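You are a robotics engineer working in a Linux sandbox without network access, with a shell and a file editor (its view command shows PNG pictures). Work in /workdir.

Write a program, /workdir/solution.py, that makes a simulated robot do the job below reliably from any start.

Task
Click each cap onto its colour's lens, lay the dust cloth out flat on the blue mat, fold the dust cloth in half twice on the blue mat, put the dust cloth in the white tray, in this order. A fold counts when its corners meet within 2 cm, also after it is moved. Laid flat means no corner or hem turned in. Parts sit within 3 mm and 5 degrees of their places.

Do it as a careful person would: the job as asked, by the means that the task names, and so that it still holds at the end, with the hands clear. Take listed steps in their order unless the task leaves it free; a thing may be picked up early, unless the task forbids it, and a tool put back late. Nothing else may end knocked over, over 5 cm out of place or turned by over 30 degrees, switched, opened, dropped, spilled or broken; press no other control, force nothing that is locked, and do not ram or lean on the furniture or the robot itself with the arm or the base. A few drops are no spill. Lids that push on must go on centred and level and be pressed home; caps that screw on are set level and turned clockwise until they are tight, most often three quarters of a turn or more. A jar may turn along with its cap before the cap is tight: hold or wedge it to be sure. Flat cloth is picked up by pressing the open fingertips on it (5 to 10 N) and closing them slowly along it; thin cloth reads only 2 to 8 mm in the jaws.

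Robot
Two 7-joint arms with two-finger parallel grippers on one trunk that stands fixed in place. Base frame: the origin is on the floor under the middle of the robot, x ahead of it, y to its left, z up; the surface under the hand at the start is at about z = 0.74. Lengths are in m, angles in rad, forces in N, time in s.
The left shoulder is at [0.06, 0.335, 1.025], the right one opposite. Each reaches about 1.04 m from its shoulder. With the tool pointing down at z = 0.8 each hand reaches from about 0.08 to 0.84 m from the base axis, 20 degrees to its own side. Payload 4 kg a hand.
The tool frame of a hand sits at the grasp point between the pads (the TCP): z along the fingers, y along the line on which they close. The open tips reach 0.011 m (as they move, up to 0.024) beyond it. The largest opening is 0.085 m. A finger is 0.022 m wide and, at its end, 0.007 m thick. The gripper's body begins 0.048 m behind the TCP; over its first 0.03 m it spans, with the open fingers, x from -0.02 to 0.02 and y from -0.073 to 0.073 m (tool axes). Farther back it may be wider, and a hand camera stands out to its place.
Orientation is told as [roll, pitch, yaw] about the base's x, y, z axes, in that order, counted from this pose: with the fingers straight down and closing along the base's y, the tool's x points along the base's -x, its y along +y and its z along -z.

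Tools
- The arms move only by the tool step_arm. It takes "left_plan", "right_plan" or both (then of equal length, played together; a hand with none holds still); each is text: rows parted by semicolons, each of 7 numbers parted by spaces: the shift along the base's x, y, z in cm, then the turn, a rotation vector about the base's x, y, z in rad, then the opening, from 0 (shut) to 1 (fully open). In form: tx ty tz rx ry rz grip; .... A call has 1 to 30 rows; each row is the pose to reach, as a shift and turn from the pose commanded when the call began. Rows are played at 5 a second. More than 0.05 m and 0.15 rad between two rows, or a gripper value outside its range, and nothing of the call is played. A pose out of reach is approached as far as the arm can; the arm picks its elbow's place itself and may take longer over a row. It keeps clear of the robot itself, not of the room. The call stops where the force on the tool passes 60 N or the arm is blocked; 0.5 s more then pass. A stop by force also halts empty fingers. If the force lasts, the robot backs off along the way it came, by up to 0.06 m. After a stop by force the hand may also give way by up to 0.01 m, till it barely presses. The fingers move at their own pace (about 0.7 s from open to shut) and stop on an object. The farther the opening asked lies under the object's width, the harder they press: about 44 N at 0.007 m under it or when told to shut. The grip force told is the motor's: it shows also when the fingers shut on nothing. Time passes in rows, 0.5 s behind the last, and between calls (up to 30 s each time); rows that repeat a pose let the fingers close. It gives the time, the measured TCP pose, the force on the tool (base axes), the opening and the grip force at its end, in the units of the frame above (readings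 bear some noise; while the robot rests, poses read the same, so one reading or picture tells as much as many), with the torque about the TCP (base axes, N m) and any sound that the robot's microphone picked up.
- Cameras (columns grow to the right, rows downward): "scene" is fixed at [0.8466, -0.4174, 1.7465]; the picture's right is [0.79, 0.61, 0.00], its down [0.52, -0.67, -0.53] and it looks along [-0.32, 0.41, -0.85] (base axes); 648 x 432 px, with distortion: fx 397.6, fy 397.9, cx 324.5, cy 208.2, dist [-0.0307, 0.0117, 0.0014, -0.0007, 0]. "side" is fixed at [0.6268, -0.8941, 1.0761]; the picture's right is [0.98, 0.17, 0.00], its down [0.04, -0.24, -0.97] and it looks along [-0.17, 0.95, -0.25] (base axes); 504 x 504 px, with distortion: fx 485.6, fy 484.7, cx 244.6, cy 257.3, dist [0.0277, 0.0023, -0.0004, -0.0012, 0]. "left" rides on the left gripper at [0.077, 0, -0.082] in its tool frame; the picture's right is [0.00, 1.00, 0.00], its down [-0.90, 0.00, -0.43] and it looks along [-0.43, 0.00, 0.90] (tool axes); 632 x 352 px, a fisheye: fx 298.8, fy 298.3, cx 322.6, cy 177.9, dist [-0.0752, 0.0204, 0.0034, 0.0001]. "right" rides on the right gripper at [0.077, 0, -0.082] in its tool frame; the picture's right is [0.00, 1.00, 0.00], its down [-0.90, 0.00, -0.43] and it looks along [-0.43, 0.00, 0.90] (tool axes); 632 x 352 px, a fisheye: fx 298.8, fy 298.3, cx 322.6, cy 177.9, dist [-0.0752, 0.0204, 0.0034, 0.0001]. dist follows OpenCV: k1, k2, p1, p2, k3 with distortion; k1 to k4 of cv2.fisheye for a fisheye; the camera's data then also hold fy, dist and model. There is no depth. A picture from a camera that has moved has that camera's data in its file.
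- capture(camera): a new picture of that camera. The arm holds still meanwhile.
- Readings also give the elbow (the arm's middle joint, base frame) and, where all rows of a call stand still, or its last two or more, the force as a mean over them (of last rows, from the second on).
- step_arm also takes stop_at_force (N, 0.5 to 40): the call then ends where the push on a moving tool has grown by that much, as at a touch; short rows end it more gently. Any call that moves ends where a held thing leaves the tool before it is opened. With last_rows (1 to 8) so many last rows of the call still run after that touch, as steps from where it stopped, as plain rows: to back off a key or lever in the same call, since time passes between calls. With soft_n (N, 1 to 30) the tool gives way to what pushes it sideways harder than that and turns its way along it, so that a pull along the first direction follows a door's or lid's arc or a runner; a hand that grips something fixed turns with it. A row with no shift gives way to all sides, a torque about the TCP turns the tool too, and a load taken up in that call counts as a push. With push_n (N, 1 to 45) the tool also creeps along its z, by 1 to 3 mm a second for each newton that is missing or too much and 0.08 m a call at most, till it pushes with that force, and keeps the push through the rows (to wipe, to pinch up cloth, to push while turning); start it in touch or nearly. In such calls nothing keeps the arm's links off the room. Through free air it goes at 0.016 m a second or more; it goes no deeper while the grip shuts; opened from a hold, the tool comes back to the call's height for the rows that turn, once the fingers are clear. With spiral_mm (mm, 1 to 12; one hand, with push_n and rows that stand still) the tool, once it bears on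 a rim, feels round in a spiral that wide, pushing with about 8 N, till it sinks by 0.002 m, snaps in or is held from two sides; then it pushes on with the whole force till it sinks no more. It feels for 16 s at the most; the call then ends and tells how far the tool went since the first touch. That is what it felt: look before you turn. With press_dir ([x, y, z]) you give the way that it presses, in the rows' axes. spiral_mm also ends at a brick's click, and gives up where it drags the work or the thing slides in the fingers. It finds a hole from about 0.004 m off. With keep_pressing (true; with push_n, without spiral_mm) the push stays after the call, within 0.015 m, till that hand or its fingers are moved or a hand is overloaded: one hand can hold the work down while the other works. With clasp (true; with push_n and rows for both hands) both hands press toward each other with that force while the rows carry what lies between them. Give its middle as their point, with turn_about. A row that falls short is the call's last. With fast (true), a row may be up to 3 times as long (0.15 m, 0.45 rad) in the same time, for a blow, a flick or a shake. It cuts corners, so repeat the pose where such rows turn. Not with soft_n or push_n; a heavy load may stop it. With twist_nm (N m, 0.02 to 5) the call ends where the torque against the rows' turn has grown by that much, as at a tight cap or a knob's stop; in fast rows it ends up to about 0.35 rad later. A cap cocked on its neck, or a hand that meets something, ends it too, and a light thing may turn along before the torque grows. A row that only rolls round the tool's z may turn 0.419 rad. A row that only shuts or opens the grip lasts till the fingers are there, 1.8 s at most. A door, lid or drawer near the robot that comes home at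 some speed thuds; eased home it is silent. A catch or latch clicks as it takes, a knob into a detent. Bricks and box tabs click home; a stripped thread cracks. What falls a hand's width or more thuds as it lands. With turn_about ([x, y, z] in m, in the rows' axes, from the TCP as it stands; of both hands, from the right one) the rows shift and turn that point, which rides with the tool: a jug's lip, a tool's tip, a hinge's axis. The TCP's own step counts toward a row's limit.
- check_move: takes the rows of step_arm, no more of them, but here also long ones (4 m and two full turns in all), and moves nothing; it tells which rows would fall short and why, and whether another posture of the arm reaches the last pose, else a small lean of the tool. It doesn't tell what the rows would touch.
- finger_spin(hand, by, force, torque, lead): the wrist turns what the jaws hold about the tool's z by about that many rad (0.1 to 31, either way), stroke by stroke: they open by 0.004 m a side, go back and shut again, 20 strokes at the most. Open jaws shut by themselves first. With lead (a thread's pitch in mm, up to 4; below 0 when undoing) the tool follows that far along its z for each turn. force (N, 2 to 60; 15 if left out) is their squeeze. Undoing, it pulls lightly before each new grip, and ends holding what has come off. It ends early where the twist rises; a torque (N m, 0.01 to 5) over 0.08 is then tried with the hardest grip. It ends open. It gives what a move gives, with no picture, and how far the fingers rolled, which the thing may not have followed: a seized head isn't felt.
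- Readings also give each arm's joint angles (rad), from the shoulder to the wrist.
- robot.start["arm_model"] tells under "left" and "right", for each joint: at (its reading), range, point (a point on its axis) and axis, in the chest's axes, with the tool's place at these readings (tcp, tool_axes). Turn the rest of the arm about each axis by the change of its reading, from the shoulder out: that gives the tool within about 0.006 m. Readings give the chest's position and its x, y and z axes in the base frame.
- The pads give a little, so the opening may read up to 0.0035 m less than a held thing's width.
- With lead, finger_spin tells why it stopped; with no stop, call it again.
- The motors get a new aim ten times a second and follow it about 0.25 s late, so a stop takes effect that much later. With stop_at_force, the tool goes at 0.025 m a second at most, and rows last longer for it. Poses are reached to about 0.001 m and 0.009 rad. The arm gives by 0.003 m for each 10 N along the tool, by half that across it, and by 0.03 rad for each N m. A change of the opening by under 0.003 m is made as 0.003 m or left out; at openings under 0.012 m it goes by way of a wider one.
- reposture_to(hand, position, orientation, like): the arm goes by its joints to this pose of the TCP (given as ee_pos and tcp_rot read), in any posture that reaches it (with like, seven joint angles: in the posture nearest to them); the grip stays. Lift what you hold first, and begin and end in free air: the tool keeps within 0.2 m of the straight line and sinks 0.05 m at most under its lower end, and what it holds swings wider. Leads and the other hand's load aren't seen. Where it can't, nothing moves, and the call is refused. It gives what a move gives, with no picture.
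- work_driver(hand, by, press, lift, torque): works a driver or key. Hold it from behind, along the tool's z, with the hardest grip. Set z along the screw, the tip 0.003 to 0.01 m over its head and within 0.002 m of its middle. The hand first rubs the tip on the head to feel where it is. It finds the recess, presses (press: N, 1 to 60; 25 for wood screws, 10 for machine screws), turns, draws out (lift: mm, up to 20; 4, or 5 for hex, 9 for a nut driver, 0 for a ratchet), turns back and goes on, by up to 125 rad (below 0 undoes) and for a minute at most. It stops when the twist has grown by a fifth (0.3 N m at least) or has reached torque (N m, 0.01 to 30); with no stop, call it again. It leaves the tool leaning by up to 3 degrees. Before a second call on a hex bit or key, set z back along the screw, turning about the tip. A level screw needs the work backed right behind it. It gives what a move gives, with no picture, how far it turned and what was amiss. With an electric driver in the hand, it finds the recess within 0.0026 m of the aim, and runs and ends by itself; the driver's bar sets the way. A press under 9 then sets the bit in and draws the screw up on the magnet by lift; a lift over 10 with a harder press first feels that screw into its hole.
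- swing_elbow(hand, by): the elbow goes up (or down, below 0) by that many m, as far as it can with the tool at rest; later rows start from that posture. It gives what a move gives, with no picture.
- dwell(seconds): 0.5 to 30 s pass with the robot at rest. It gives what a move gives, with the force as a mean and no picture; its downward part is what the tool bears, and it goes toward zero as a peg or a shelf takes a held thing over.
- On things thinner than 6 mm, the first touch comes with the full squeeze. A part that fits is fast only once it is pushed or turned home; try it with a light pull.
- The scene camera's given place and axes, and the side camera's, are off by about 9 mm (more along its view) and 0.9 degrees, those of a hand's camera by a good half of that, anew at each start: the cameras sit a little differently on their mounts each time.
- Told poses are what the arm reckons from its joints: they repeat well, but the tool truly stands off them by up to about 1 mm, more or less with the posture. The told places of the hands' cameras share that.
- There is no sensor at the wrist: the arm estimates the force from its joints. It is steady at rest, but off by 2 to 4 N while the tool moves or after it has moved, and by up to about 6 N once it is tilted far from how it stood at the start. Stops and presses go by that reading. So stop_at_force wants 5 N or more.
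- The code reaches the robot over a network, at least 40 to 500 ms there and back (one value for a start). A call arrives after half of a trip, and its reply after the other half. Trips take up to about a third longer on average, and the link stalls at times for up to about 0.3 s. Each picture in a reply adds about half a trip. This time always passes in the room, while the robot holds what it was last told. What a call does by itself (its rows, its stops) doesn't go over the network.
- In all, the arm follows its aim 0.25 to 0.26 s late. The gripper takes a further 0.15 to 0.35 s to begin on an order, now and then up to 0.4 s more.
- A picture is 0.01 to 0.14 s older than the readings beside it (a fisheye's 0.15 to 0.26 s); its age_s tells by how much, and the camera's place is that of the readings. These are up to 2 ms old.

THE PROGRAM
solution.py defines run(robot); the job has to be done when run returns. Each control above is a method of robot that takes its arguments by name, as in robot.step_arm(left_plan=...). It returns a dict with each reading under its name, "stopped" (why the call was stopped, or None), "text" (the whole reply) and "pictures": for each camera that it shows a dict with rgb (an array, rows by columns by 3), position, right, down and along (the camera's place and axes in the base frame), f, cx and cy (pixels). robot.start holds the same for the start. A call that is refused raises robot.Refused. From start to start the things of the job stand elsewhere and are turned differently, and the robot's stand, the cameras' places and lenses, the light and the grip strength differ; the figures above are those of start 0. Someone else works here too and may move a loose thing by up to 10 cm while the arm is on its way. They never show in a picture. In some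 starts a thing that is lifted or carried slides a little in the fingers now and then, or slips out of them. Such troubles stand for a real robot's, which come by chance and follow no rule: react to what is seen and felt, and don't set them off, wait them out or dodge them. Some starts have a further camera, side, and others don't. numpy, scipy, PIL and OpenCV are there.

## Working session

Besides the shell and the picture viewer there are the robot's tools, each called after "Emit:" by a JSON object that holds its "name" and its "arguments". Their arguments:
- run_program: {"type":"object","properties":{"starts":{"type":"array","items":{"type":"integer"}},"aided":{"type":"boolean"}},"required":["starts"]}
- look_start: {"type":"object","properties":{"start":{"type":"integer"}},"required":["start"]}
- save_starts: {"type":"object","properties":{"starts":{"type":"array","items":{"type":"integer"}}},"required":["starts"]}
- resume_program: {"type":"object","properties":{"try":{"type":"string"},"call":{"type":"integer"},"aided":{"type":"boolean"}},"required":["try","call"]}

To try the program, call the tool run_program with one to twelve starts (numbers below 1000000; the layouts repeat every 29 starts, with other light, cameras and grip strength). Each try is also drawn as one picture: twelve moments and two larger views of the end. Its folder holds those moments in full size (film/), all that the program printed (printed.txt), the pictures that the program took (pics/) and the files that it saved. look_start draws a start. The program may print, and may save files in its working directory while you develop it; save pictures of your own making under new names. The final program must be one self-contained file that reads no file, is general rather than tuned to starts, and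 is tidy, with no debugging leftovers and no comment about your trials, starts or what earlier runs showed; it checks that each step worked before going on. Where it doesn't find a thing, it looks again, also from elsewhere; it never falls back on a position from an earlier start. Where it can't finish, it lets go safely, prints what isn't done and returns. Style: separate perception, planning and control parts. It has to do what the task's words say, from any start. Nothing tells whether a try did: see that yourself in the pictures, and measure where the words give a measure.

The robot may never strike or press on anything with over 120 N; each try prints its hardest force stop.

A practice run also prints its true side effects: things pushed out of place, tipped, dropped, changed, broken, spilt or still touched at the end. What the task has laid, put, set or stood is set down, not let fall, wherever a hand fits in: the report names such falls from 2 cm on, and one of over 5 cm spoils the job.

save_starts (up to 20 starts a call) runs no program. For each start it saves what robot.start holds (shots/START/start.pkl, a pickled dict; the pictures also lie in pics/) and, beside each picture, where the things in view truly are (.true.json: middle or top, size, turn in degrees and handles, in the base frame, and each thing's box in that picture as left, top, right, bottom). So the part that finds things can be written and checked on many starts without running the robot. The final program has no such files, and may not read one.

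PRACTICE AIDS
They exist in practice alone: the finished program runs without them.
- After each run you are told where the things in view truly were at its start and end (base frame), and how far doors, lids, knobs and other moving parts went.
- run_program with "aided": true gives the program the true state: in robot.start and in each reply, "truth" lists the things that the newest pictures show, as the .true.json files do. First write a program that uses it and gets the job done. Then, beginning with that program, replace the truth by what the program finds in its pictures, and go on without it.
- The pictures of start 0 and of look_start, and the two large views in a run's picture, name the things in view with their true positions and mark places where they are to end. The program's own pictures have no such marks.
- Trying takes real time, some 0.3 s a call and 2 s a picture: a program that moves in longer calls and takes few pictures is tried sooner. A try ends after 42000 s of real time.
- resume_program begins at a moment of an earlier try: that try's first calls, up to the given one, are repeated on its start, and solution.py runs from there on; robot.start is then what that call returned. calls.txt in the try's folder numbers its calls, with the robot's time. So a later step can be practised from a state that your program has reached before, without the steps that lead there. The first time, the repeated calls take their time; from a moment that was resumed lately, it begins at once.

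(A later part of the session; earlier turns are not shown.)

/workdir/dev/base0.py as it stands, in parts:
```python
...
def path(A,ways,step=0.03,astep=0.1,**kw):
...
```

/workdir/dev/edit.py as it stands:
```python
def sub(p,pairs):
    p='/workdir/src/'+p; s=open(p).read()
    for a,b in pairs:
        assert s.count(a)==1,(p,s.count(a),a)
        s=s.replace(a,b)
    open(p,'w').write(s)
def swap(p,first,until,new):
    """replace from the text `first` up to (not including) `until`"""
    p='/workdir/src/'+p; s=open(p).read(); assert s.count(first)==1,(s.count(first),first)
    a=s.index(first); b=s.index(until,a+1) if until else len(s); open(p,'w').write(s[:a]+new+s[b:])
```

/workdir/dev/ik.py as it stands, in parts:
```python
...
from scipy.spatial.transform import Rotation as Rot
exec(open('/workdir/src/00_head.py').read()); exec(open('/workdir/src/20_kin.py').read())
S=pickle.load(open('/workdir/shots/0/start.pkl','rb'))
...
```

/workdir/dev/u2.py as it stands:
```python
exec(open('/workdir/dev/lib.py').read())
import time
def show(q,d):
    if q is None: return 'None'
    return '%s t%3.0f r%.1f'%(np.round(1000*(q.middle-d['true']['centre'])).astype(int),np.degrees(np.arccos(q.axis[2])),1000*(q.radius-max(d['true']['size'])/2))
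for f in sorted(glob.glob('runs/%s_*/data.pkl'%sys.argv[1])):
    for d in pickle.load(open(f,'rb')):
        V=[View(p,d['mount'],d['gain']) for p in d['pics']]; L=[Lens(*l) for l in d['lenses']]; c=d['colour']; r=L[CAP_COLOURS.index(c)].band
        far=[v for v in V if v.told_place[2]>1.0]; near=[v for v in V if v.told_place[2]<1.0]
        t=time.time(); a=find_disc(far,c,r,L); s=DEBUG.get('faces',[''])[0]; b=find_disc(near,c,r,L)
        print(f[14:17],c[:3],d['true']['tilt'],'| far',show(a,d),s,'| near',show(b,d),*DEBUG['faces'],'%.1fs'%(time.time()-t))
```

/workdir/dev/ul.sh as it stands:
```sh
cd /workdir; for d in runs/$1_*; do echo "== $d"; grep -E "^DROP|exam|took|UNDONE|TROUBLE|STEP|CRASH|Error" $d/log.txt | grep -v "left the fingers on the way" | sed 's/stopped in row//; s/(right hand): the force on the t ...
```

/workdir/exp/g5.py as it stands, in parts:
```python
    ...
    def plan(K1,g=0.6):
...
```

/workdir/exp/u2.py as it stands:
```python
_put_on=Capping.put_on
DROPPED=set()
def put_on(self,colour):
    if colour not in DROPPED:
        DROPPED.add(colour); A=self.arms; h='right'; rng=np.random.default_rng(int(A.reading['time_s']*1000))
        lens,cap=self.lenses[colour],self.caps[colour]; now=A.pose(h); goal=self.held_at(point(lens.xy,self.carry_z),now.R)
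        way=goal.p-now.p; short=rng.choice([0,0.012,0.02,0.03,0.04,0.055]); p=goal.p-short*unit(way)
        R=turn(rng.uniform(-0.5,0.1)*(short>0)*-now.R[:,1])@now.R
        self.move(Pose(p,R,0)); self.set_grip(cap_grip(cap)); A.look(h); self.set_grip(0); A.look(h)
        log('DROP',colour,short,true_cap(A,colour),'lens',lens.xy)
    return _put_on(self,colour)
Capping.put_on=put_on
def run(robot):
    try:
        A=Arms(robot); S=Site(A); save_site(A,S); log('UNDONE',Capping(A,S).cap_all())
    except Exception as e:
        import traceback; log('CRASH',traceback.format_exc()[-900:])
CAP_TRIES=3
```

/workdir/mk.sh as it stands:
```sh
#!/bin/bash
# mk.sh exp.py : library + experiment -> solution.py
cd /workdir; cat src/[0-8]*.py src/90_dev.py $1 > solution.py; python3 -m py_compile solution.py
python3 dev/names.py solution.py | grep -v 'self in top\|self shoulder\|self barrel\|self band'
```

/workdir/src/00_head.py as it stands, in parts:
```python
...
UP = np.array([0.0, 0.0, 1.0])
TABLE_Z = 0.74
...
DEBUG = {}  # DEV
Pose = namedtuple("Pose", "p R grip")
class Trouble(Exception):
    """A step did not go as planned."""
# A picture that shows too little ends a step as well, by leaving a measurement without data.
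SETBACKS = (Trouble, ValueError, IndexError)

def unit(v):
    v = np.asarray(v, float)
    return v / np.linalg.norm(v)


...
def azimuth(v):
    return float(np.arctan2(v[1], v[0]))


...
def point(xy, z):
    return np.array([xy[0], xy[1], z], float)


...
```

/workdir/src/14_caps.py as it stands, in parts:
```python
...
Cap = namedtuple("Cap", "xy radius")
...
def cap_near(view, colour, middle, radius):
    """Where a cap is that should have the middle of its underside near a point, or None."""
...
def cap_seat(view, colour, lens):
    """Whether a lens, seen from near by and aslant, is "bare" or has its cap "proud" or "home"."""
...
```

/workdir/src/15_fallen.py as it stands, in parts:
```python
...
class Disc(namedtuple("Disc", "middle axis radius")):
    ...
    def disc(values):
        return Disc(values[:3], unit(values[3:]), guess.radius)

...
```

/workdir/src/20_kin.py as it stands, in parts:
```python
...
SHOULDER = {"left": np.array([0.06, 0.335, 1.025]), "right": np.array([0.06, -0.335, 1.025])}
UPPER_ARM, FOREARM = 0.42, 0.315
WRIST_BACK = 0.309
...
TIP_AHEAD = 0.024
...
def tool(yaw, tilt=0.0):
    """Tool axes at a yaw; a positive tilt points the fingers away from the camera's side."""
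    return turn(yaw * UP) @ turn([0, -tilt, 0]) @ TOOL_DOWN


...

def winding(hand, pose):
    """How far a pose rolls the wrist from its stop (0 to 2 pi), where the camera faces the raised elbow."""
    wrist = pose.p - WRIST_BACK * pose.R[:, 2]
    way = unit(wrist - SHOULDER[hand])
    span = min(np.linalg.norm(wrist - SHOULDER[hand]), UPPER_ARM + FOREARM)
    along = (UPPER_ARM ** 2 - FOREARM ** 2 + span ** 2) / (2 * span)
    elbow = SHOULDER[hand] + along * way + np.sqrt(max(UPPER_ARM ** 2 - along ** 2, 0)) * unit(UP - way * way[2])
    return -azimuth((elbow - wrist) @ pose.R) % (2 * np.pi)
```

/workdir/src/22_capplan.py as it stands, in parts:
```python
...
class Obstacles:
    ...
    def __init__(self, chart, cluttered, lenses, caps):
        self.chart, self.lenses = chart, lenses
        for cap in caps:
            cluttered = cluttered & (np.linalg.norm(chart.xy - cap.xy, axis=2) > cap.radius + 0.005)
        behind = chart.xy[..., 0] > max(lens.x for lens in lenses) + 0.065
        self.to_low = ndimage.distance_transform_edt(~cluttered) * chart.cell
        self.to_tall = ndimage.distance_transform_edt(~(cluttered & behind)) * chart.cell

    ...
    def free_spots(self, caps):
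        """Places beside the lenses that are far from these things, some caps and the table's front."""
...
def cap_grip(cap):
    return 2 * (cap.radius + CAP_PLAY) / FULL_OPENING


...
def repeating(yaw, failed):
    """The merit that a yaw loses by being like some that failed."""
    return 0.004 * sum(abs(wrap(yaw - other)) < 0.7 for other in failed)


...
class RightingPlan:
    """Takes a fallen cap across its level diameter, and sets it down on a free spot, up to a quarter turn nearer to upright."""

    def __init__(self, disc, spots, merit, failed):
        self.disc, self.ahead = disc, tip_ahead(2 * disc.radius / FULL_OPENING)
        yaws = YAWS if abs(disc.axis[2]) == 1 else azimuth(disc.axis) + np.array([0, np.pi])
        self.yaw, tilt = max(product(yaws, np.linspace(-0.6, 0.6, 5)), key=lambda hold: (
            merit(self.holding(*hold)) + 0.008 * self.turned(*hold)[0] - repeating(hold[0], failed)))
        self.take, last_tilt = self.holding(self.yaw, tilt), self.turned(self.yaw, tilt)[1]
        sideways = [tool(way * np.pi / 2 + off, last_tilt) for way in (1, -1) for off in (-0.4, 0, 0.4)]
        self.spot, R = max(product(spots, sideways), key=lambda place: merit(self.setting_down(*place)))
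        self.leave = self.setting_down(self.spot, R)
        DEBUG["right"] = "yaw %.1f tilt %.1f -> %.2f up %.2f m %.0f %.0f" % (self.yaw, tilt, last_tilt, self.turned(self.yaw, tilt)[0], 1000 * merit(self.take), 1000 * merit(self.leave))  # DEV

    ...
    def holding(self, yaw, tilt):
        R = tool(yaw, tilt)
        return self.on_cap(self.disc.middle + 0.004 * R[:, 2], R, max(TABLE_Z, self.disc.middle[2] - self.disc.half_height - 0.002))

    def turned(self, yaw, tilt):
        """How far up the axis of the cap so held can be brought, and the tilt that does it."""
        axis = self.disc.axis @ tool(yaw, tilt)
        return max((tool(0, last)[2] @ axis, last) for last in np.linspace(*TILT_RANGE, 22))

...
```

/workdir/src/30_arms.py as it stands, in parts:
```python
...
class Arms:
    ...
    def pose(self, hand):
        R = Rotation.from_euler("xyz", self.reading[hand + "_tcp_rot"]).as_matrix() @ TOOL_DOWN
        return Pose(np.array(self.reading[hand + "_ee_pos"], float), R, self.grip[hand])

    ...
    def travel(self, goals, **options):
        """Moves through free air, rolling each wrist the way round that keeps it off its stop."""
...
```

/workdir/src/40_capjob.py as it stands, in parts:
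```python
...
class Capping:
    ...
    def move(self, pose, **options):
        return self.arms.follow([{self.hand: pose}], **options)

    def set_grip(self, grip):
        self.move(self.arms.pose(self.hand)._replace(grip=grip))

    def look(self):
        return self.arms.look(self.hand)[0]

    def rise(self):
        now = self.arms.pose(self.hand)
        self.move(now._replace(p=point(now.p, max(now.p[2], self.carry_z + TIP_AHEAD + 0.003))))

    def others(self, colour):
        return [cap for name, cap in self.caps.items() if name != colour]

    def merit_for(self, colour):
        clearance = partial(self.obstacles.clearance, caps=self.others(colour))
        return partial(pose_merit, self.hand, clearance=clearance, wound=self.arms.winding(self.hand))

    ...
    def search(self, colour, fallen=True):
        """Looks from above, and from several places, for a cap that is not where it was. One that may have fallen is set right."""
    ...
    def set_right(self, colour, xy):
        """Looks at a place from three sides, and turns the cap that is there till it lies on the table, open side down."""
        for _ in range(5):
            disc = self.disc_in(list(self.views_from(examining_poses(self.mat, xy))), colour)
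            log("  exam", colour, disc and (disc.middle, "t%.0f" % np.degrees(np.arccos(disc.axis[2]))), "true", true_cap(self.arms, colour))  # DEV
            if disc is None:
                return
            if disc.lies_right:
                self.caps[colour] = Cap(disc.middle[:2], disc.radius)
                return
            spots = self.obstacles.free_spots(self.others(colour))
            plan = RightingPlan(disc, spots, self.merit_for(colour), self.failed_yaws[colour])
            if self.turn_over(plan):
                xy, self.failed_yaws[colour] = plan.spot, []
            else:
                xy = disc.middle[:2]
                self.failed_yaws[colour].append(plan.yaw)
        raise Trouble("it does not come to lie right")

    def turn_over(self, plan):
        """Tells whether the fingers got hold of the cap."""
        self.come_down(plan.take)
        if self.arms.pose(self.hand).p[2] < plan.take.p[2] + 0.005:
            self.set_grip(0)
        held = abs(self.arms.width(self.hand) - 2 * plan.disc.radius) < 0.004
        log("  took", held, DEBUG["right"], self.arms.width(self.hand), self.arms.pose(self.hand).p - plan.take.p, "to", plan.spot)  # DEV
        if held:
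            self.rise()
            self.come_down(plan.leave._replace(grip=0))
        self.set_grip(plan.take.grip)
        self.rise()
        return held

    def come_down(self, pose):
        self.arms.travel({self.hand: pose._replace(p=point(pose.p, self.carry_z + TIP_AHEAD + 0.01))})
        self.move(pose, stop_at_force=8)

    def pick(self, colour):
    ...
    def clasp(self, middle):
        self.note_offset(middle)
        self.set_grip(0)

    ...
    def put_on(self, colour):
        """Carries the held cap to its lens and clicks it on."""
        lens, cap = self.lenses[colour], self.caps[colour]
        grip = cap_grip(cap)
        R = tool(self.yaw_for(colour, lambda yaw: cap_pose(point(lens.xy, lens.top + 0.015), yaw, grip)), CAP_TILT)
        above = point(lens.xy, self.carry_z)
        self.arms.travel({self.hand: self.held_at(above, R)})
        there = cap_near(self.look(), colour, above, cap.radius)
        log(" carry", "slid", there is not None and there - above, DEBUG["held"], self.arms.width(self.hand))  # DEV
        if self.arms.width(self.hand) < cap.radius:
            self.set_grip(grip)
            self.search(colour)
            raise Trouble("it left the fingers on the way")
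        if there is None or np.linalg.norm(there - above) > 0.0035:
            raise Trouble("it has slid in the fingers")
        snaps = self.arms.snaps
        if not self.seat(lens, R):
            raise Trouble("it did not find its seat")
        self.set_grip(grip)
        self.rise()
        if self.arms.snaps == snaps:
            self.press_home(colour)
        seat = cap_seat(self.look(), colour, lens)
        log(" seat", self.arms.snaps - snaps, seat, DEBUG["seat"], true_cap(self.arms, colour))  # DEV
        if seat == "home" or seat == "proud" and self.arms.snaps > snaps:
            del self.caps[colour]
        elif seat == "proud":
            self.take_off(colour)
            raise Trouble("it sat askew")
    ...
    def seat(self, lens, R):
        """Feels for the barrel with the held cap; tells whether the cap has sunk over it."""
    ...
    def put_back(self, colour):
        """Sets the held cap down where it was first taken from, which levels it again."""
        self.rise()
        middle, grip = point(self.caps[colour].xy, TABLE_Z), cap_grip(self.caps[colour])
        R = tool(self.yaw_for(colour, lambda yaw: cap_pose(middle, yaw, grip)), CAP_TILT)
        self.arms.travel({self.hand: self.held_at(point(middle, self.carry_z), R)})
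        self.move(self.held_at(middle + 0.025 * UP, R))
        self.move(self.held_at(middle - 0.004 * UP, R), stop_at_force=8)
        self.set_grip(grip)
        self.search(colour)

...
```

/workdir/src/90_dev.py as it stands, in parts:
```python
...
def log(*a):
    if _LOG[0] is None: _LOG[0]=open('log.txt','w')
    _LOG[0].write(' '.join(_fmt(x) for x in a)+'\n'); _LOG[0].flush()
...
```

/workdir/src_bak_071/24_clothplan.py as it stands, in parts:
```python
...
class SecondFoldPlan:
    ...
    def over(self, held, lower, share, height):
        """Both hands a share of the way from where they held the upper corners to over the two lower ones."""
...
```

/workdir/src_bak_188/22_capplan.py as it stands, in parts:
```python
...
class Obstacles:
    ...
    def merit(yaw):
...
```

```bash
cd /workdir && dev/ul.sh 201
```

```text
== runs/201_start328
DROP purple 0.0400 ([454 -471 746] 0) lens [504 -371]
  exam purple ([455 -472 746] t0) true ([454 -471 746] 0)
  STEP t=107.2  1   r [0.5042, -0.3709, 0.8072] F[1.7, -0.1, 0.0] w0.0000
DROP red 0.0120 ([572 -453 746] 180) lens [556 -371]
  exam red ([573 -454 747] t180) true ([572 -453 746] 180)
  took True yaw -2.0 tilt 0.3 -> -0.97 up -0.30 m 8 8 0.0319 [-0.1 -0.1 0.3] to [496 -550]
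  exam red ([503 -534 747] t180) true ([502 -533 746] 180)
  took True yaw 0.8 tilt 0.6 -> -0.97 up -0.00 m 8 7 0.0319 [0.2 -0.4 0.2] to [496 -550]
  exam red ([493 -549 756] t92) true ([493 -547 756] 90)
  took True yaw 1.1 tilt -0.6 -> 0.60 up 0.92 m 8 8 0.0319 [-0.6 0.2 0.4] to [496 -530]
  exam red ([497 -525 746] t0) true ([496 -524 746] 0)
  STEP t=294.2  1   r [0.5562, -0.3702, 0.8132] F[0.4, 0.9, -0.3] w0.0000
DROP yellow 0.0300 ([608 -477 746] 0) lens [612 -371]
  exam yellow ([610 -478 746] t0) true ([608 -477 746] 0)
  STEP t=375.7  1   r [0.6124, -0.3715, 0.8212] F[0.3, 0.7, -0.1] w0.0000
DROP green 0.0000 ([670 -370 779] 0) lens [671 -371]
TROUBLE green it is not in sight
TROUBLE green it is not in sight
TROUBLE green it is not in sight
DROP blue 0.0000 ([733 -370 787] 0) lens [735 -371]
TROUBLE blue it is not in sight
TROUBLE blue it is not in sight
TROUBLE blue it is not in sight
UNDONE (green blue)
== runs/201_start329
DROP purple 0.0400 ([529 -454 746] 0) lens [504 -320]
  exam purple ([530 -454 746] t0) true ([529 -454 746] 0)
  STEP t=111.8  1   r [0.5044, -0.3195, 0.8072] F[0.2, 0.2, 0.6] w0.0000
DROP red 0.0200 ([509 -385 746] 180) lens [556 -320]
  exam red ([511 -385 747] t180) true ([509 -385 746] 180)
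  took True yaw -1.1 tilt -0.6 -> 0.60 up -0.36 m 8 7 0.0320 [-0.2 -0.0 0.2] to [497 -559]
  exam red ([488 -535 746] t180) true ([487 -535 746] 180)
  took True yaw -1.6 tilt 0.6 -> -0.97 up -0.00 m 8 9 0.0320 [-0.1 -0.2 0.2] to [497 -559]
  exam red ([496 -557 756] t92) true ([494 -557 756] 90)
  took True yaw 4.3 tilt 0.3 -> -0.97 up 0.95 m 8 7 0.0323 [-0.1 0.7 -0.5] to [497 -559]
  exam red ([494 -564 746] t0) true ([492 -564 746] 0)
  STEP t=309.6  1   r [0.5563, -0.3197, 0.8134] F[0.5, -0.1, 0.2] w0.0000
DROP yellow 0.0550 ([563 -407 746] 0) lens [612 -320]
  exam yellow ([564 -407 746] t0) true ([563 -407 746] 0)
  STEP t=393.2  1   r [0.6117, -0.3195, 0.8212] F[-1.3, 0.8, 0.3] w0.0000
DROP green 0.0000 ([704 -385 746] 180) lens [671 -320]
  exam green ([705 -385 747] t180) true ([704 -385 746] 180)
  took True yaw 0.7 tilt 0.3 -> -0.97 up -0.30 m 1 6 0.0400 [-0.1 0.5 0.6] to [497 -559]
  exam green ([518 -543 747] t180) true ([517 -542 746] 180)
  took True yaw -0.4 tilt 0.6 -> -0.97 up -0.00 m 7 7 0.0400 [0.2 0.0 0.4] to [497 -559]
  STEP t=516.2  (right hand out of reach, approached as far as the arm can: row 19 (row 19: joint 5, 7 at its end (1 is at the shoulder); short by 0.0
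TROUBLE green an arm could not go on
  STEP t=517.2  (right joints [-1.372, 0.878, -0.806, 1.829, 3.037, -0.532, 3.081]) r [0.4986, -0.5585, 0.8404] F[-2.9, -0.9, -3.0] w0.0400
CRASH bove exception, another exception occurred:
    A=Arms(robot); S=Site(A); save_site(A,S); log('UNDONE',Capping(A,S).cap_all())
KeyError: 'green'
== runs/201_start330
DROP purple 0.0200 ([502 -412 753] 33) lens [502 -271]
  exam purple ([501 -413 752] t180) true ([502 -412 753] 33)
  took True yaw -2.6 tilt 0.6 -> -0.97 up -0.00 m 7 8 0.0280 [-0.4 -0.2 0.1] to [495 -511]
  exam purple ([498 -506 746] t0) true ([499 -505 746] 0)
  STEP t=131.0  1   r [0.5008, -0.2713, 0.8073] F[0.7, -1.2, 1.2] w0.0000
DROP red 0.0120 ([578 -387 746] 180) lens [554 -271]
  exam red ([578 -389 747] t180) true ([578 -387 746] 180)
  took True yaw -2.6 tilt 0.6 -> -0.97 up -0.00 m 8 8 0.0320 [-0.0 -0.0 0.3] to [495 -511]
  exam red ([494 -510 756] t91) true ([494 -508 756] 90)
  took True yaw 4.3 tilt 0.6 -> -0.97 up 1.00 m 8 7 0.0320 [-0.2 0.5 0.1] to [495 -511]
  exam red ([492 -519 746] t0) true ([492 -518 746] 0)
  STEP t=279.8  1   r [0.5545, -0.2712, 0.8135] F[0.0, -0.5, 1.0] w0.0000
DROP yellow 0.0000 ([611 -270 791] 0) lens [611 -271]
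TROUBLE yellow it is not in sight
TROUBLE yellow it is not in sight
TROUBLE yellow it is not in sight
DROP green 0.0000 ([670 -270 779] 0) lens [670 -271]
TROUBLE green it is not in sight
TROUBLE green it is not in sight
TROUBLE green it is not in sight
DROP blue 0.0300 ([635 -342 746] 0) lens [733 -271]
  exam blue ([635 -343 747] t0) true ([635 -342 746] 0)
  STEP t=565.4  1   r [0.7332, -0.271, 0.8172] F[0.6, -1.3, 0.4] w0.0000
UNDONE (yellow green)
== runs/201_start331
DROP purple 0.0300 ([574 -481 746] 0) lens [503 -322]
  exam purple ([572 -476 749] t80) true ([574 -481 746] 0)
  STEP t=73.7  2   r [0.5718, -0.471, 0.7953] F[0.6, -0.4, 4.9] w0.0333
  took False yaw 1.9 tilt -0.3 -> -0.97 up 0.75 m 3 7 0.0333 [0.9 -0.1 29] to [514 -561]
  exam purple ([574 -475 749] t78) true ([574 -481 746] 0)
  STEP t=93.8  2   r [0.5738, -0.4753, 0.797] F[0.6, -0.6, 0.7] w0.0421
  took False yaw -1.9 tilt 0.0 -> 0.60 up 0.72 m -8 8 0.0421 [0.3 -0.4 29] to [494 -561]
  exam purple ([574 -476 749] t82) true ([574 -481 746] 0)
  STEP t=115.8  2   r [0.5724, -0.4714, 0.7932] F[0.9, -0.3, 2.2] w0.0424
  took False yaw 1.9 tilt -0.3 -> -0.97 up 0.73 m 1 7 0.0424 [0.4 -0.6 27] to [514 -561]
  exam purple ([572 -477 749] t78) true ([574 -481 746] 0)
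  STEP t=134.5  2   r [0.5725, -0.4763, 0.7968] F[1.1, -0.7, 1.3] w0.0429
  took False yaw -1.3 tilt 0.0 -> 0.60 up 0.73 m 2 8 0.0429 [0.3 0.3 29] to [494 -561]
  exam purple ([574 -482 746] t180) true ([574 -481 746] 0)
  STEP t=163.4  2   r [0.565, -0.4763, 0.7996] F[0.4, -0.1, 1.0] w0.0421
  took False yaw -0.4 tilt 0.6 -> -0.97 up -0.00 m -5 7 0.0421 [0.2 0.7 34] to [514 -561]
TROUBLE purple it does not come to lie right
  exam purple ([574 -481 746] t180) true ([574 -481 746] 0)
  STEP t=196.4  2   r [0.5706, -0.4716, 0.7876] F[0.8, 0.6, 3.2] w0.0421
  took False yaw -1.1 tilt 0.6 -> -0.97 up -0.00 m -2 7 0.0421 [1.0 0.3 22] to [514 -561]
  exam purple ([574 -481 746] t180) true ([574 -481 746] 0)
  STEP t=220.1  2   r [0.578, -0.4723, 0.7994] F[1.7, -1.2, 2.4] w0.0424
  took False yaw 1.2 tilt -0.6 -> 0.60 up -0.36 m -5 9 0.0424 [-0.6 -0.4 34] to [514 -561]
  exam purple ([575 -476 749] t91) true ([574 -481 746] 0)
  STEP t=240.2  2   r [0.5748, -0.476, 0.7969] F[-0.2, -0.1, 2.1] w0.0429
  took False yaw -1.9 tilt 0.0 -> 0.60 up 0.55 m -7 8 0.0429 [0.0 -0.1 29] to [494 -561]
  exam purple ([573 -478 749] t105) true ([574 -481 746] 0)
  STEP t=262.6  2   r [0.5718, -0.4731, 0.793] F[0.9, -0.5, 3.0] w0.0424
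  took False yaw 1.9 tilt -0.3 -> -0.97 up 0.40 m 0 7 0.0424 [0.4 -0.0 27] to [514 -561]
  exam purple ([575 -477 749] t93) true ([574 -481 746] 0)
  STEP t=282.9  2   r [0.5711, -0.4867, 0.7996] F[0.8, 0.0, 0.3] w0.0421
  took False yaw -1.9 tilt -0.6 -> 0.60 up 0.91 m -11 8 0.0421 [-0.5 -0.2 34] to [494 -561]
TROUBLE purple it does not come to lie right
  exam purple ([573 -476 751] t75) true ([574 -481 746] 0)
  STEP t=310.4  2   r [0.5752, -0.4712, 0.7867] F[0.4, -1.0, 4.7] w0.0429
  took False yaw 1.2 tilt -0.3 -> -0.97 up 0.81 m -5 7 0.0429 [-0.2 -0.6 18.1] to [514 -561]
  exam purple ([574 -481 746] t0) true ([574 -481 746] 0)
  STEP t=328.1  1   r [0.5726, -0.4757, 0.7924] F[1.5, -1.0, 0.0] w0.0424
TROUBLE purple it was not between the fingers
DROP red 0.0120 ([620 -211 750] 180) lens [555 -321]
  exam red ([621 -212 751] t180) true ([620 -211 750] 180)
  took True yaw 1.8 tilt 0.6 -> -0.97 up -0.00 m -18 8 0.0320 [0.4 0.2 0.8] to [494 -561]
  exam red ([490 -560 756] t90) true ([490 -559 756] 90)
  took True yaw 4.7 tilt 0.6 -> -0.97 up 1.00 m 8 7 0.0320 [-0.5 0.1 0.1] to [494 -561]
  exam red ([493 -562 746] t0) true ([492 -561 746] 0)
  STEP t=481.3  1   r [0.5545, -0.3214, 0.8133] F[0.8, 0.2, 1.2] w0.0000
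DROP yellow 0.0400 ([512 -376 758] 90) lens [611 -321]
  exam yellow ([512 -377 758] t91) true ([512 -376 758] 90)
  took True yaw 3.1 tilt 0.3 -> -0.97 up 0.95 m -5 7 0.0359 [0.4 3.0 2.2] to [494 -561]
  exam yellow ([493 -563 746] t0) true ([493 -562 746] 0)
  STEP t=609.5  1   r [0.612, -0.3211, 0.8212] F[1.3, 0.9, 1.5] w0.0000
DROP green 0.0000 ([670 -320 779] 0) lens [670 -321]
TROUBLE green it is not in sight
TROUBLE green it is not in sight
TROUBLE green it is not in sight
DROP blue 0.0000 ([733 -320 787] 0) lens [734 -321]
TROUBLE blue it is not in sight
TROUBLE blue it is not in sight
TROUBLE blue it is not in sight
UNDONE (purple green blue)
```

```bash
cd /workdir && python3 - <<'E'
import sys; sys.path.insert(0,'dev')
from edit import sub,swap
swap('20_kin.py','def winding(',None,'''def forearm(hand, pose):
    """The way from the raised elbow to the wrist."""
    wrist = pose.p - WRIST_BACK * pose.R[:, 2]
    way = unit(wrist - SHOULDER[hand])
    span = min(np.linalg.norm(wrist - SHOULDER[hand]), UPPER_ARM + FOREARM)
    along = (UPPER_ARM ** 2 - FOREARM ** 2 + span ** 2) / (2 * span)
    elbow = SHOULDER[hand] + along * way + np.sqrt(max(UPPER_ARM ** 2 - along ** 2, 0)) * unit(UP - way * way[2])
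    return unit(wrist - elbow)


def winding(hand, pose):
    """How far a pose rolls the wrist from its stop (0 to 2 pi), where the camera faces the elbow."""
    return -azimuth(-forearm(hand, pose) @ pose.R) % (2 * np.pi)


def wrist_bend(hand, pose):
    """How far the fingers point down from the forearm's line; near 0 the wrist flips over."""
    way = forearm(hand, pose)
    plane = np.array([-UP, unit(point(way, 0))])
    return azimuth(plane @ way) - azimuth(plane @ pose.R[:, 2])
''')
sub('22_capplan.py',[('''            merit(self.holding(*hold)) + 0.008 * self.turned(*hold)[0] - repeating(hold[0], failed)))
''','''            merit(self.holding(*hold)) + 0.008 * self.turned(*hold)[0] - repeating(hold[0], failed)
            + 0.05 * min(wrist_bend(hand, self.holding(*hold)) - 0.35, 0)))
'''),('def __init__(self, disc, spots, merit, failed):','def __init__(self, hand, disc, spots, merit, failed):')])
sub('00_head.py',[('ValueError, IndexError','ValueError, LookupError')])
sub('40_capjob.py',[('RightingPlan(disc,','RightingPlan(self.hand, disc,'),
('''            self.set_grip(0)
        held =''','''            self.clasp(plan.disc.middle)
        held ='''),
('''        self.arms.travel({self.hand: pose._replace(p=point(pose.p, self.carry_z + TIP_AHEAD + 0.01))})
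        self.move(pose, stop_at_force=8)
''','''        """Goes over a pose with the fingers upright, so that the wrist rolls freely, and then down to it or to a touch."""
        above = point(pose.p, self.carry_z + TIP_AHEAD + 0.01)
        self.arms.travel({self.hand: Pose(above, tool(azimuth(-pose.R[:, 0])), pose.grip)})
        self.move(pose._replace(p=above))
        self.move(pose, stop_at_force=8)
'''),
('''        there = cap_near(self.look(), colour, above, cap.radius)
        log(" carry",''','''        there, snaps = cap_near(self.look(), colour, above, cap.radius), self.arms.snaps
        log(" carry",'''),
('''            self.set_grip(grip)
            self.search(colour)
            raise Trouble("it left the fingers on the way")
        if there is None or np.linalg.norm(there - above) > 0.0035:
            raise Trouble("it has slid in the fingers")
        snaps = self.arms.snaps
        if not self.seat(lens, R):
''','''            self.set_grip(grip)
            if cap_seat(self.look(), colour, lens) == "bare":
                log("  lens bare", DEBUG["seat"])  # DEV
                self.search(colour)
                raise Trouble("it left the fingers on the way")
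            log("  lens has it", DEBUG["seat"])  # DEV
            print(f"{colour} cap: it has fallen on to its lens")
        elif there is None or np.linalg.norm(there - above) > 0.0035:
            raise Trouble("it has slid in the fingers")
        elif not self.seat(lens, R):
'''),
('''        """Sets the held cap down where it was first taken from, which levels it again."""
        self.rise()
        middle, grip = point(self.caps[colour].xy, TABLE_Z), cap_grip(self.caps[colour])
''','''        """Sets the held cap down where it lay, or on a free spot, which levels it again."""
        self.rise()
        cap = self.caps.setdefault(colour, Cap(self.free_spots(colour)[0], self.lenses[colour].band))
        middle, grip = point(cap.xy, TABLE_Z), cap_grip(cap)
'''),
('''            spots = self.obstacles.free_spots(self.others(colour))
''',''),('disc, spots, self.merit_for','disc, self.free_spots(colour), self.merit_for'),
('''    def merit_for(''','''    def free_spots(self, colour):
        return self.obstacles.free_spots(self.others(colour))

    def merit_for(''')])
E
sed -i 's/rng.choice(\[0,0.012,0.02,0.03,0.04,0.055\])/rng.choice([0,0.005,0.012,0.02,0.03,0.04,0.055])/; s/self.set_grip(0); A.look(h)$/self.set_grip(0); A.look(h)/; s/CAP_TRIES=3/CAP_TRIES=3/' exp/u2.py
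sed -i 's/"^DROP|exam/"^DROP|lens |exam/; s/| grep -v "left the fingers on the way"/| grep -v "left the fingers on the way" | grep -v "STEP.*was asked.*w0.0000"/' dev/ul.sh
./mk.sh exp/u2.py | grep -v ATTR; P=runs/201_start331/pics; python3 montage.py 2 0.8 v/m.png $(ls $P/*.png | sed -n '19,22p')
```

```text
(no output)
```

View /workdir/v/m.png

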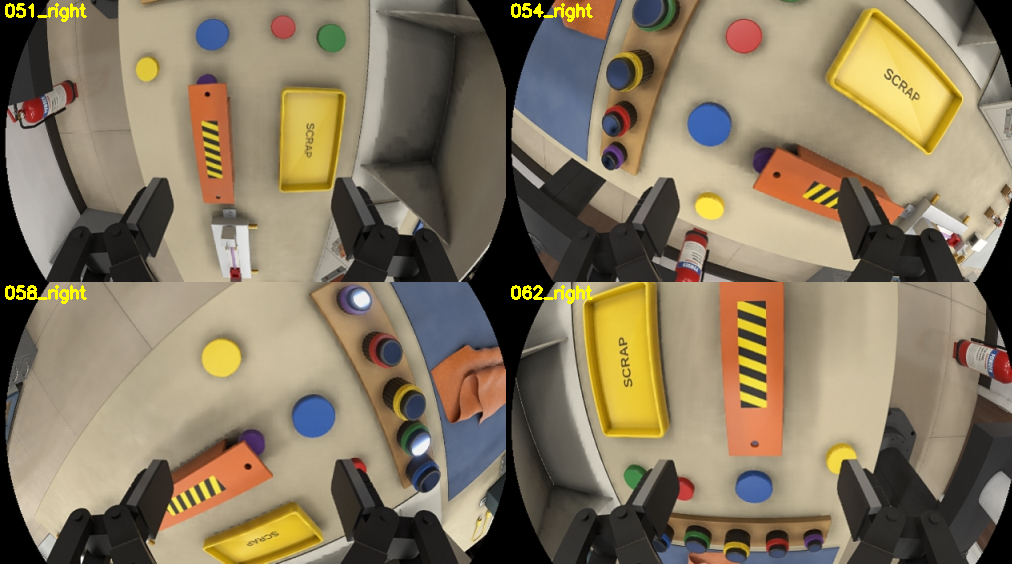

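```bash
cd /workdir && python3 - <<'E'
import sys; sys.path.insert(0,'dev')
from edit import sub,swap
sub('40_capjob.py',[('''            plan = RightingPlan(''','''            if len(self.failed_yaws[colour]) > 4:
                raise Trouble("the fingers do not get at it")
            plan = RightingPlan(''')])
E
./mk.sh exp/u2.py | grep -v ATTR
cat > dev/ul.py <<'E'
import sys,glob,re
for f in sorted(glob.glob('/workdir/runs/%s_*/log.txt'%sys.argv[1])):
    out='\n== '+f.split('/')[-2]
    for l in open(f):
        l=l.strip()
        if l.startswith('DROP'): out+='\n'+l[5:].split(' lens')[0].replace('0.0','.0')+':'
        elif l.startswith('lens '): out+=' '+('bare' if 'bare' in l else 'ONLENS')+('(%s)'%' '.join(re.findall(r'\d\.\d\d',l)[-4:]) if 'False' not in l else '')
        elif l.startswith('exam'):
            n=re.findall(r'-?\d+',l)
            out+=' [t%s/%s e%d]'%(n[3],n[7],max(abs(int(a)-int(b)) for a,b in zip(n[:3],n[4:7]))) if len(n)==8 else ' [%s]'%l[5:]
        elif l.startswith('took'): w=l.split(); out+=' %s y%s %s>%s m%s,%s'%(w[1][0],w[3],w[5],w[7],w[11],w[12])
        elif l.startswith('TROUBLE') and 'on the way' not in l: out+=' !'+l[8:]
        elif l.startswith('seat '): out+=' '+' '.join(l.split()[1:3])
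        elif l.startswith('STEP') and 'was asked' not in l: out+='\n    '+l[:170]
        elif re.match('UNDONE|CRASH|\w*Error',l): out+='\n'+l
    print(out,end='')
E
```

```text
(no output)
```

Emit:
{"name": "run_program", "arguments": {"starts": [332,333,334,335,336,337], "aided": true}}

```text
start 332: the program ran to its end; ended at 850 s after 510 calls; force stops 5, the hardest at 80 N; side effects: none; picture: runs/202_start332/film.png
truly, at the start (base frame, m): purple lens cap middle [0.667, -0.4, 0.746], turned -1.0 degrees; red lens cap middle [0.607, -0.423, 0.746], turned -87.0 degrees; yellow lens cap middle [0.455, -0.392, 0.746], turned -18.0 degrees; green lens cap middle [0.742, -0.405, 0.746], turned -67.0 degrees; blue lens cap middle [0.541, -0.421, 0.746], turned 109.0 degrees; dust cloth middle [0.655, 0.016, 0.751], its own corners [[0.489, -0.154, 0.743], [0.65, -0.119, 0.743], [0.825, 0.176, 0.761], [0.682, 0.14, 0.743]], 39% lying open; blue mat top [0.675, -0.01, 0.742], turned -90.0 degrees; white tray top [0.646, 0.384, 0.744], turned -96.0 degrees; chamber cover middle [0.58, -0.57, 0.757], turned -90.0 degrees; scrap tray middle [0.72, -0.57, 0.751], turned -90.0 degrees; white tray middle [0.646, 0.384, 0.755], turned -96.0 degrees; microscope leaflet middle [0.901, -0.49, 0.873], turned 90.0 degrees
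truly, at the end (base frame, m): purple lens cap middle [0.503, -0.32, 0.776], turned -1.0 degrees; red lens cap middle [0.498, -0.565, 0.746], turned 63.0 degrees; yellow lens cap middle [0.56, -0.46, 0.746], turned 53.0 degrees; green lens cap middle [0.67, -0.32, 0.778], turned -24.0 degrees; blue lens cap middle [0.733, -0.32, 0.786], turned 47.0 degrees; dust cloth middle [0.655, 0.016, 0.751], its own corners [[0.489, -0.154, 0.743], [0.65, -0.119, 0.743], [0.825, 0.176, 0.761], [0.682, 0.14, 0.743]], 39% lying open; blue mat top [0.675, -0.01, 0.742], turned -90.0 degrees; white tray top [0.646, 0.384, 0.744], turned -96.0 degrees; microscope leaflet middle [0.901, -0.49, 0.873], turned 90.0 degrees; scrap tray middle [0.72, -0.57, 0.751], turned -90.0 degrees; chamber cover middle [0.58, -0.57, 0.757], turned -90.0 degrees; white tray middle [0.646, 0.384, 0.755], turned -96.0 degrees
purple cap: it has fallen on to its lens
purple cap: an arm could not go on
purple cap: it was not between the fingers
red cap: it has fallen on to its lens
red cap: an arm could not go on
red cap: it was not between the fingers
red cap: it did not find its seat
yellow cap: it has fallen on to its lens
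yellow cap: an arm could not go on
yellow cap: an arm could not go on
yellow cap: it was not between the fingers
green cap: it has fallen on to its lens
green cap: an arm could not go on
green cap: it was not between the fingers
blue cap: it has fallen on to its lens
blue cap: it is not on its lens

start 333: the program ran to its end; ended at 1363 s after 794 calls; force stops 0; side effects: none; picture: runs/202_start333/film.png
truly, at the start (base frame, m): purple lens cap middle [0.658, -0.553, 0.746], turned -27.0 degrees; red lens cap middle [0.624, -0.489, 0.746], turned -94.0 degrees; yellow lens cap middle [0.485, -0.549, 0.746], turned 66.0 degrees; green lens cap middle [0.723, -0.531, 0.746], turned 39.0 degrees; blue lens cap middle [0.567, -0.509, 0.746], turned -86.0 degrees; dust cloth middle [0.622, -0.125, 0.751], its own corners [[0.536, -0.346, 0.743], [0.671, -0.251, 0.743], [0.716, 0.092, 0.761], [0.597, 0.001, 0.743]], 39% lying open; blue mat top [0.675, -0.11, 0.742], turned -90.0 degrees; white tray top [0.654, 0.273, 0.744], turned -86.0 degrees; white tray middle [0.654, 0.273, 0.755], turned -86.0 degrees; chamber cover middle [0.58, -0.67, 0.757], turned -90.0 degrees
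truly, at the end (base frame, m): 
purple cap: it has fallen on to its lens
purple cap: it sat askew
red cap: it left the fingers on the way
yellow cap: it has fallen on to its lens
yellow cap: an arm could not go on
yellow cap: it was not between the fingers
yellow cap: it did not find its seat
green cap: it has fallen on to its lens
green cap: an arm could not go on
green cap: it was not between the fingers
green cap: it did not find its seat
blue cap: it has fallen on to its lens
blue cap: an arm could not go on
blue cap: it does not come to lie right
blue cap: it does not come to lie right

start 334: the program ran to its end; ended at 1035 s after 574 calls; force stops 0; side effects: none; picture: runs/202_start334/film.png
truly, at the start (base frame, m): purple lens cap middle [0.767, -0.327, 0.746], turned -67.0 degrees; red lens cap middle [0.717, -0.381, 0.746], turned 104.0 degrees; yellow lens cap middle [0.521, -0.349, 0.746], turned 33.0 degrees; green lens cap middle [0.631, -0.349, 0.746], turned -150.0 degrees; blue lens cap middle [0.485, -0.419, 0.746], turned 28.0 degrees; dust cloth middle [0.71, 0.036, 0.751], its own corners [[0.611, -0.18, 0.743], [0.752, -0.093, 0.743], [0.816, 0.244, 0.763], [0.692, 0.162, 0.743]], 39% lying open; blue mat top [0.675, 0.04, 0.742], turned -90.0 degrees; white tray top [0.623, 0.428, 0.744], turned -96.0 degrees; chamber cover middle [0.58, -0.52, 0.757], turned -90.0 degrees
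truly, at the end (base frame, m): purple lens cap middle [0.503, -0.27, 0.776], turned -71.0 degrees; red lens cap middle [0.504, -0.492, 0.746], turned 54.0 degrees; yellow lens cap middle [0.611, -0.27, 0.791], turned -111.0 degrees; green lens cap middle [0.63, -0.375, 0.746], turned 70.0 degrees; blue lens cap middle [0.733, -0.27, 0.786], turned -91.0 degrees; dust cloth middle [0.71, 0.036, 0.751], its own corners [[0.611, -0.18, 0.743], [0.752, -0.093, 0.743], [0.816, 0.244, 0.763], [0.692, 0.162, 0.743]], 39% lying open; blue mat top [0.675, 0.04, 0.742], turned -90.0 degrees; white tray top [0.623, 0.428, 0.744], turned -96.0 degrees; microscope leaflet middle [0.901, -0.44, 0.873], turned 90.0 degrees; scrap tray middle [0.72, -0.52, 0.751], turned -90.0 degrees; white tray middle [0.623, 0.428, 0.755], turned -96.0 degrees; chamber cover middle [0.566, -0.515, 0.757], turned -83.0 degrees; eyepiece cover middle [1.075, -0.38, 0.746], turned 90.0 degrees; cage eyepiece middle [1.16, -0.313, 0.766], turned 90.0 degrees
purple cap: it has fallen on to its lens
purple cap: it sat askew
red cap: it has fallen on to its lens
red cap: a move was refused: row 1 steps farther than a row can; nothing moved
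red cap: it was not between the fingers
red cap: it sat askew
yellow cap: it has fallen on to its lens
yellow cap: it sat askew
green cap: it has fallen on to its lens
green cap: an arm could not go on
green cap: it was not between the fingers
green cap: it did not find its seat
blue cap: it has fallen on to its lens
blue cap: an arm could not go on

start 335: the program ran to its end; ended at 944 s after 554 calls; force stops 1, the hardest at 77 N; side effects: none; picture: runs/202_start335/film.png
truly, at the start (base frame, m): purple lens cap middle [0.706, -0.499, 0.746], turned -89.0 degrees; red lens cap middle [0.452, -0.415, 0.746], turned -119.0 degrees; yellow lens cap middle [0.492, -0.471, 0.746], turned -95.0 degrees; green lens cap middle [0.705, -0.439, 0.746], turned -173.0 degrees; blue lens cap middle [0.552, -0.482, 0.746], turned 83.0 degrees; dust cloth middle [0.701, -0.036, 0.751], its own corners [[0.581, -0.241, 0.743], [0.729, -0.167, 0.743], [0.83, 0.16, 0.762], [0.697, 0.092, 0.743]], 38% lying open; blue mat top [0.675, -0.06, 0.742], turned -90.0 degrees; white tray top [0.58, 0.315, 0.744], turned -90.0 degrees; chamber cover middle [0.58, -0.62, 0.757], turned -90.0 degrees
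truly, at the end (base frame, m): purple lens cap middle [0.503, -0.37, 0.776], turned -91.0 degrees; red lens cap middle [0.494, -0.612, 0.746], turned -178.0 degrees; yellow lens cap middle [0.63, -0.447, 0.746], turned -99.0 degrees; green lens cap middle [0.67, -0.37, 0.778], turned -92.0 degrees; blue lens cap middle [0.733, -0.37, 0.786], turned 75.0 degrees; dust cloth middle [0.701, -0.036, 0.751], its own corners [[0.581, -0.241, 0.743], [0.729, -0.167, 0.743], [0.83, 0.16, 0.762], [0.697, 0.092, 0.743]], 38% lying open; blue mat top [0.675, -0.06, 0.742], turned -90.0 degrees; white tray top [0.58, 0.315, 0.744], turned -90.0 degrees; microscope leaflet middle [0.901, -0.54, 0.873], turned 90.0 degrees; scrap tray middle [0.72, -0.62, 0.751], turned -90.0 degrees; white tray middle [0.58, 0.315, 0.755], turned -90.0 degrees; chamber cover middle [0.58, -0.62, 0.757], turned -90.0 degrees; yellow patch plug middle [1.137, -0.193, 0.746], turned 90.0 degrees
purple cap: it has fallen on to its lens
red cap: it has fallen on to its lens
red cap: an arm could not go on
red cap: it was not between the fingers
red cap: it did not find its seat
yellow cap: it has fallen on to its lens
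yellow cap: an arm could not go on
yellow cap: it was not between the fingers
yellow cap: it did not find its seat
green cap: it has fallen on to its lens
green cap: an arm could not go on
green cap: it was not between the fingers
blue cap: it has fallen on to its lens
blue cap: an arm could not go on

start 336: the program ran to its end; ended at 801 s after 512 calls; force stops 4, the hardest at 72 N; side effects: lc cap purple on the floor; picture: runs/202_start336/film.png
truly, at the start (base frame, m): purple lens cap middle [0.741, -0.307, 0.746], turned -53.0 degrees; red lens cap middle [0.626, -0.312, 0.746], turned -160.0 degrees; yellow lens cap middle [0.471, -0.359, 0.746], turned -129.0 degrees; green lens cap middle [0.684, -0.345, 0.746], turned -88.0 degrees; blue lens cap middle [0.558, -0.326, 0.746], turned -156.0 degrees; dust cloth middle [0.643, 0.06, 0.751], its own corners [[0.528, -0.148, 0.743], [0.673, -0.072, 0.743], [0.766, 0.26, 0.762], [0.635, 0.188, 0.743]], 38% lying open; blue mat top [0.675, 0.09, 0.742], turned -90.0 degrees; white tray top [0.649, 0.485, 0.744], turned -91.0 degrees; chamber cover middle [0.58, -0.47, 0.757], turned -90.0 degrees; scrap tray middle [0.72, -0.47, 0.751], turned -90.0 degrees
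truly, at the end (base frame, m): 
purple cap: it has fallen on to its lens
purple cap: an arm could not go on
purple cap: it is not in sight
purple cap: it is not in sight
red cap: it has fallen on to its lens
red cap: an arm could not go on
red cap: it was not between the fingers
red cap: it did not find its seat
yellow cap: it has fallen on to its lens
yellow cap: an arm could not go on
yellow cap: it was not between the fingers
yellow cap: it did not find its seat
green cap: it has fallen on to its lens
green cap: an arm could not go on
green cap: it was not between the fingers
blue cap: it has fallen on to its lens
blue cap: an arm could not go on

start 337: the program ran to its end; ended at 913 s after 541 calls; force stops 2, the hardest at 115 N; side effects: none; picture: runs/202_start337/film.png
truly, at the start (base frame, m): purple lens cap middle [0.727, -0.337, 0.746], turned -113.0 degrees; red lens cap middle [0.519, -0.385, 0.746], turned -164.0 degrees; yellow lens cap middle [0.534, -0.296, 0.746], turned -81.0 degrees; green lens cap middle [0.755, -0.277, 0.746], turned -100.0 degrees; blue lens cap middle [0.658, -0.305, 0.746], turned -133.0 degrees; dust cloth middle [0.684, 0.084, 0.751], its own corners [[0.506, -0.074, 0.743], [0.669, -0.048, 0.743], [0.872, 0.226, 0.765], [0.718, 0.208, 0.743]], 39% lying open; blue mat top [0.675, 0.09, 0.742], turned -90.0 degrees; white tray top [0.613, 0.477, 0.744], turned -92.0 degrees; chamber cover middle [0.58, -0.47, 0.757], turned -90.0 degrees; scrap tray middle [0.72, -0.47, 0.751], turned -90.0 degrees
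truly, at the end (base frame, m): purple lens cap middle [0.595, -0.323, 0.746], turned 158.0 degrees; red lens cap middle [0.555, -0.22, 0.782], turned -167.0 degrees; yellow lens cap middle [0.611, -0.22, 0.79], turned -158.0 degrees; green lens cap middle [0.498, -0.457, 0.746], turned -168.0 degrees; blue lens cap middle [0.647, -0.282, 0.746], turned 174.0 degrees; dust cloth middle [0.684, 0.084, 0.751], its own corners [[0.506, -0.074, 0.743], [0.669, -0.048, 0.743], [0.872, 0.226, 0.765], [0.718, 0.208, 0.743]], 39% lying open; blue mat top [0.675, 0.09, 0.742], turned -90.0 degrees; white tray top [0.613, 0.477, 0.744], turned -92.0 degrees; chamber cover middle [0.579, -0.474, 0.757], turned -91.0 degrees; scrap tray middle [0.72, -0.47, 0.751], turned -90.0 degrees; microscope leaflet middle [0.901, -0.39, 0.873], turned 90.0 degrees; white tray middle [0.613, 0.477, 0.755], turned -92.0 degrees; eyepiece cover middle [1.075, -0.33, 0.746], turned 90.0 degrees
purple cap: it has fallen on to its lens
purple cap: an arm could not go on
purple cap: it was not between the fingers
purple cap: it did not find its seat
red cap: it has fallen on to its lens
yellow cap: it has fallen on to its lens
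yellow cap: an arm could not go on
yellow cap: it was not between the fingers
green cap: it was not between the fingers
green cap: it has fallen on to its lens
green cap: an arm could not go on
green cap: it was not between the fingers
blue cap: it has fallen on to its lens
blue cap: an arm could not go on
blue cap: it was not between the fingers
blue cap: it did not find its seat
```

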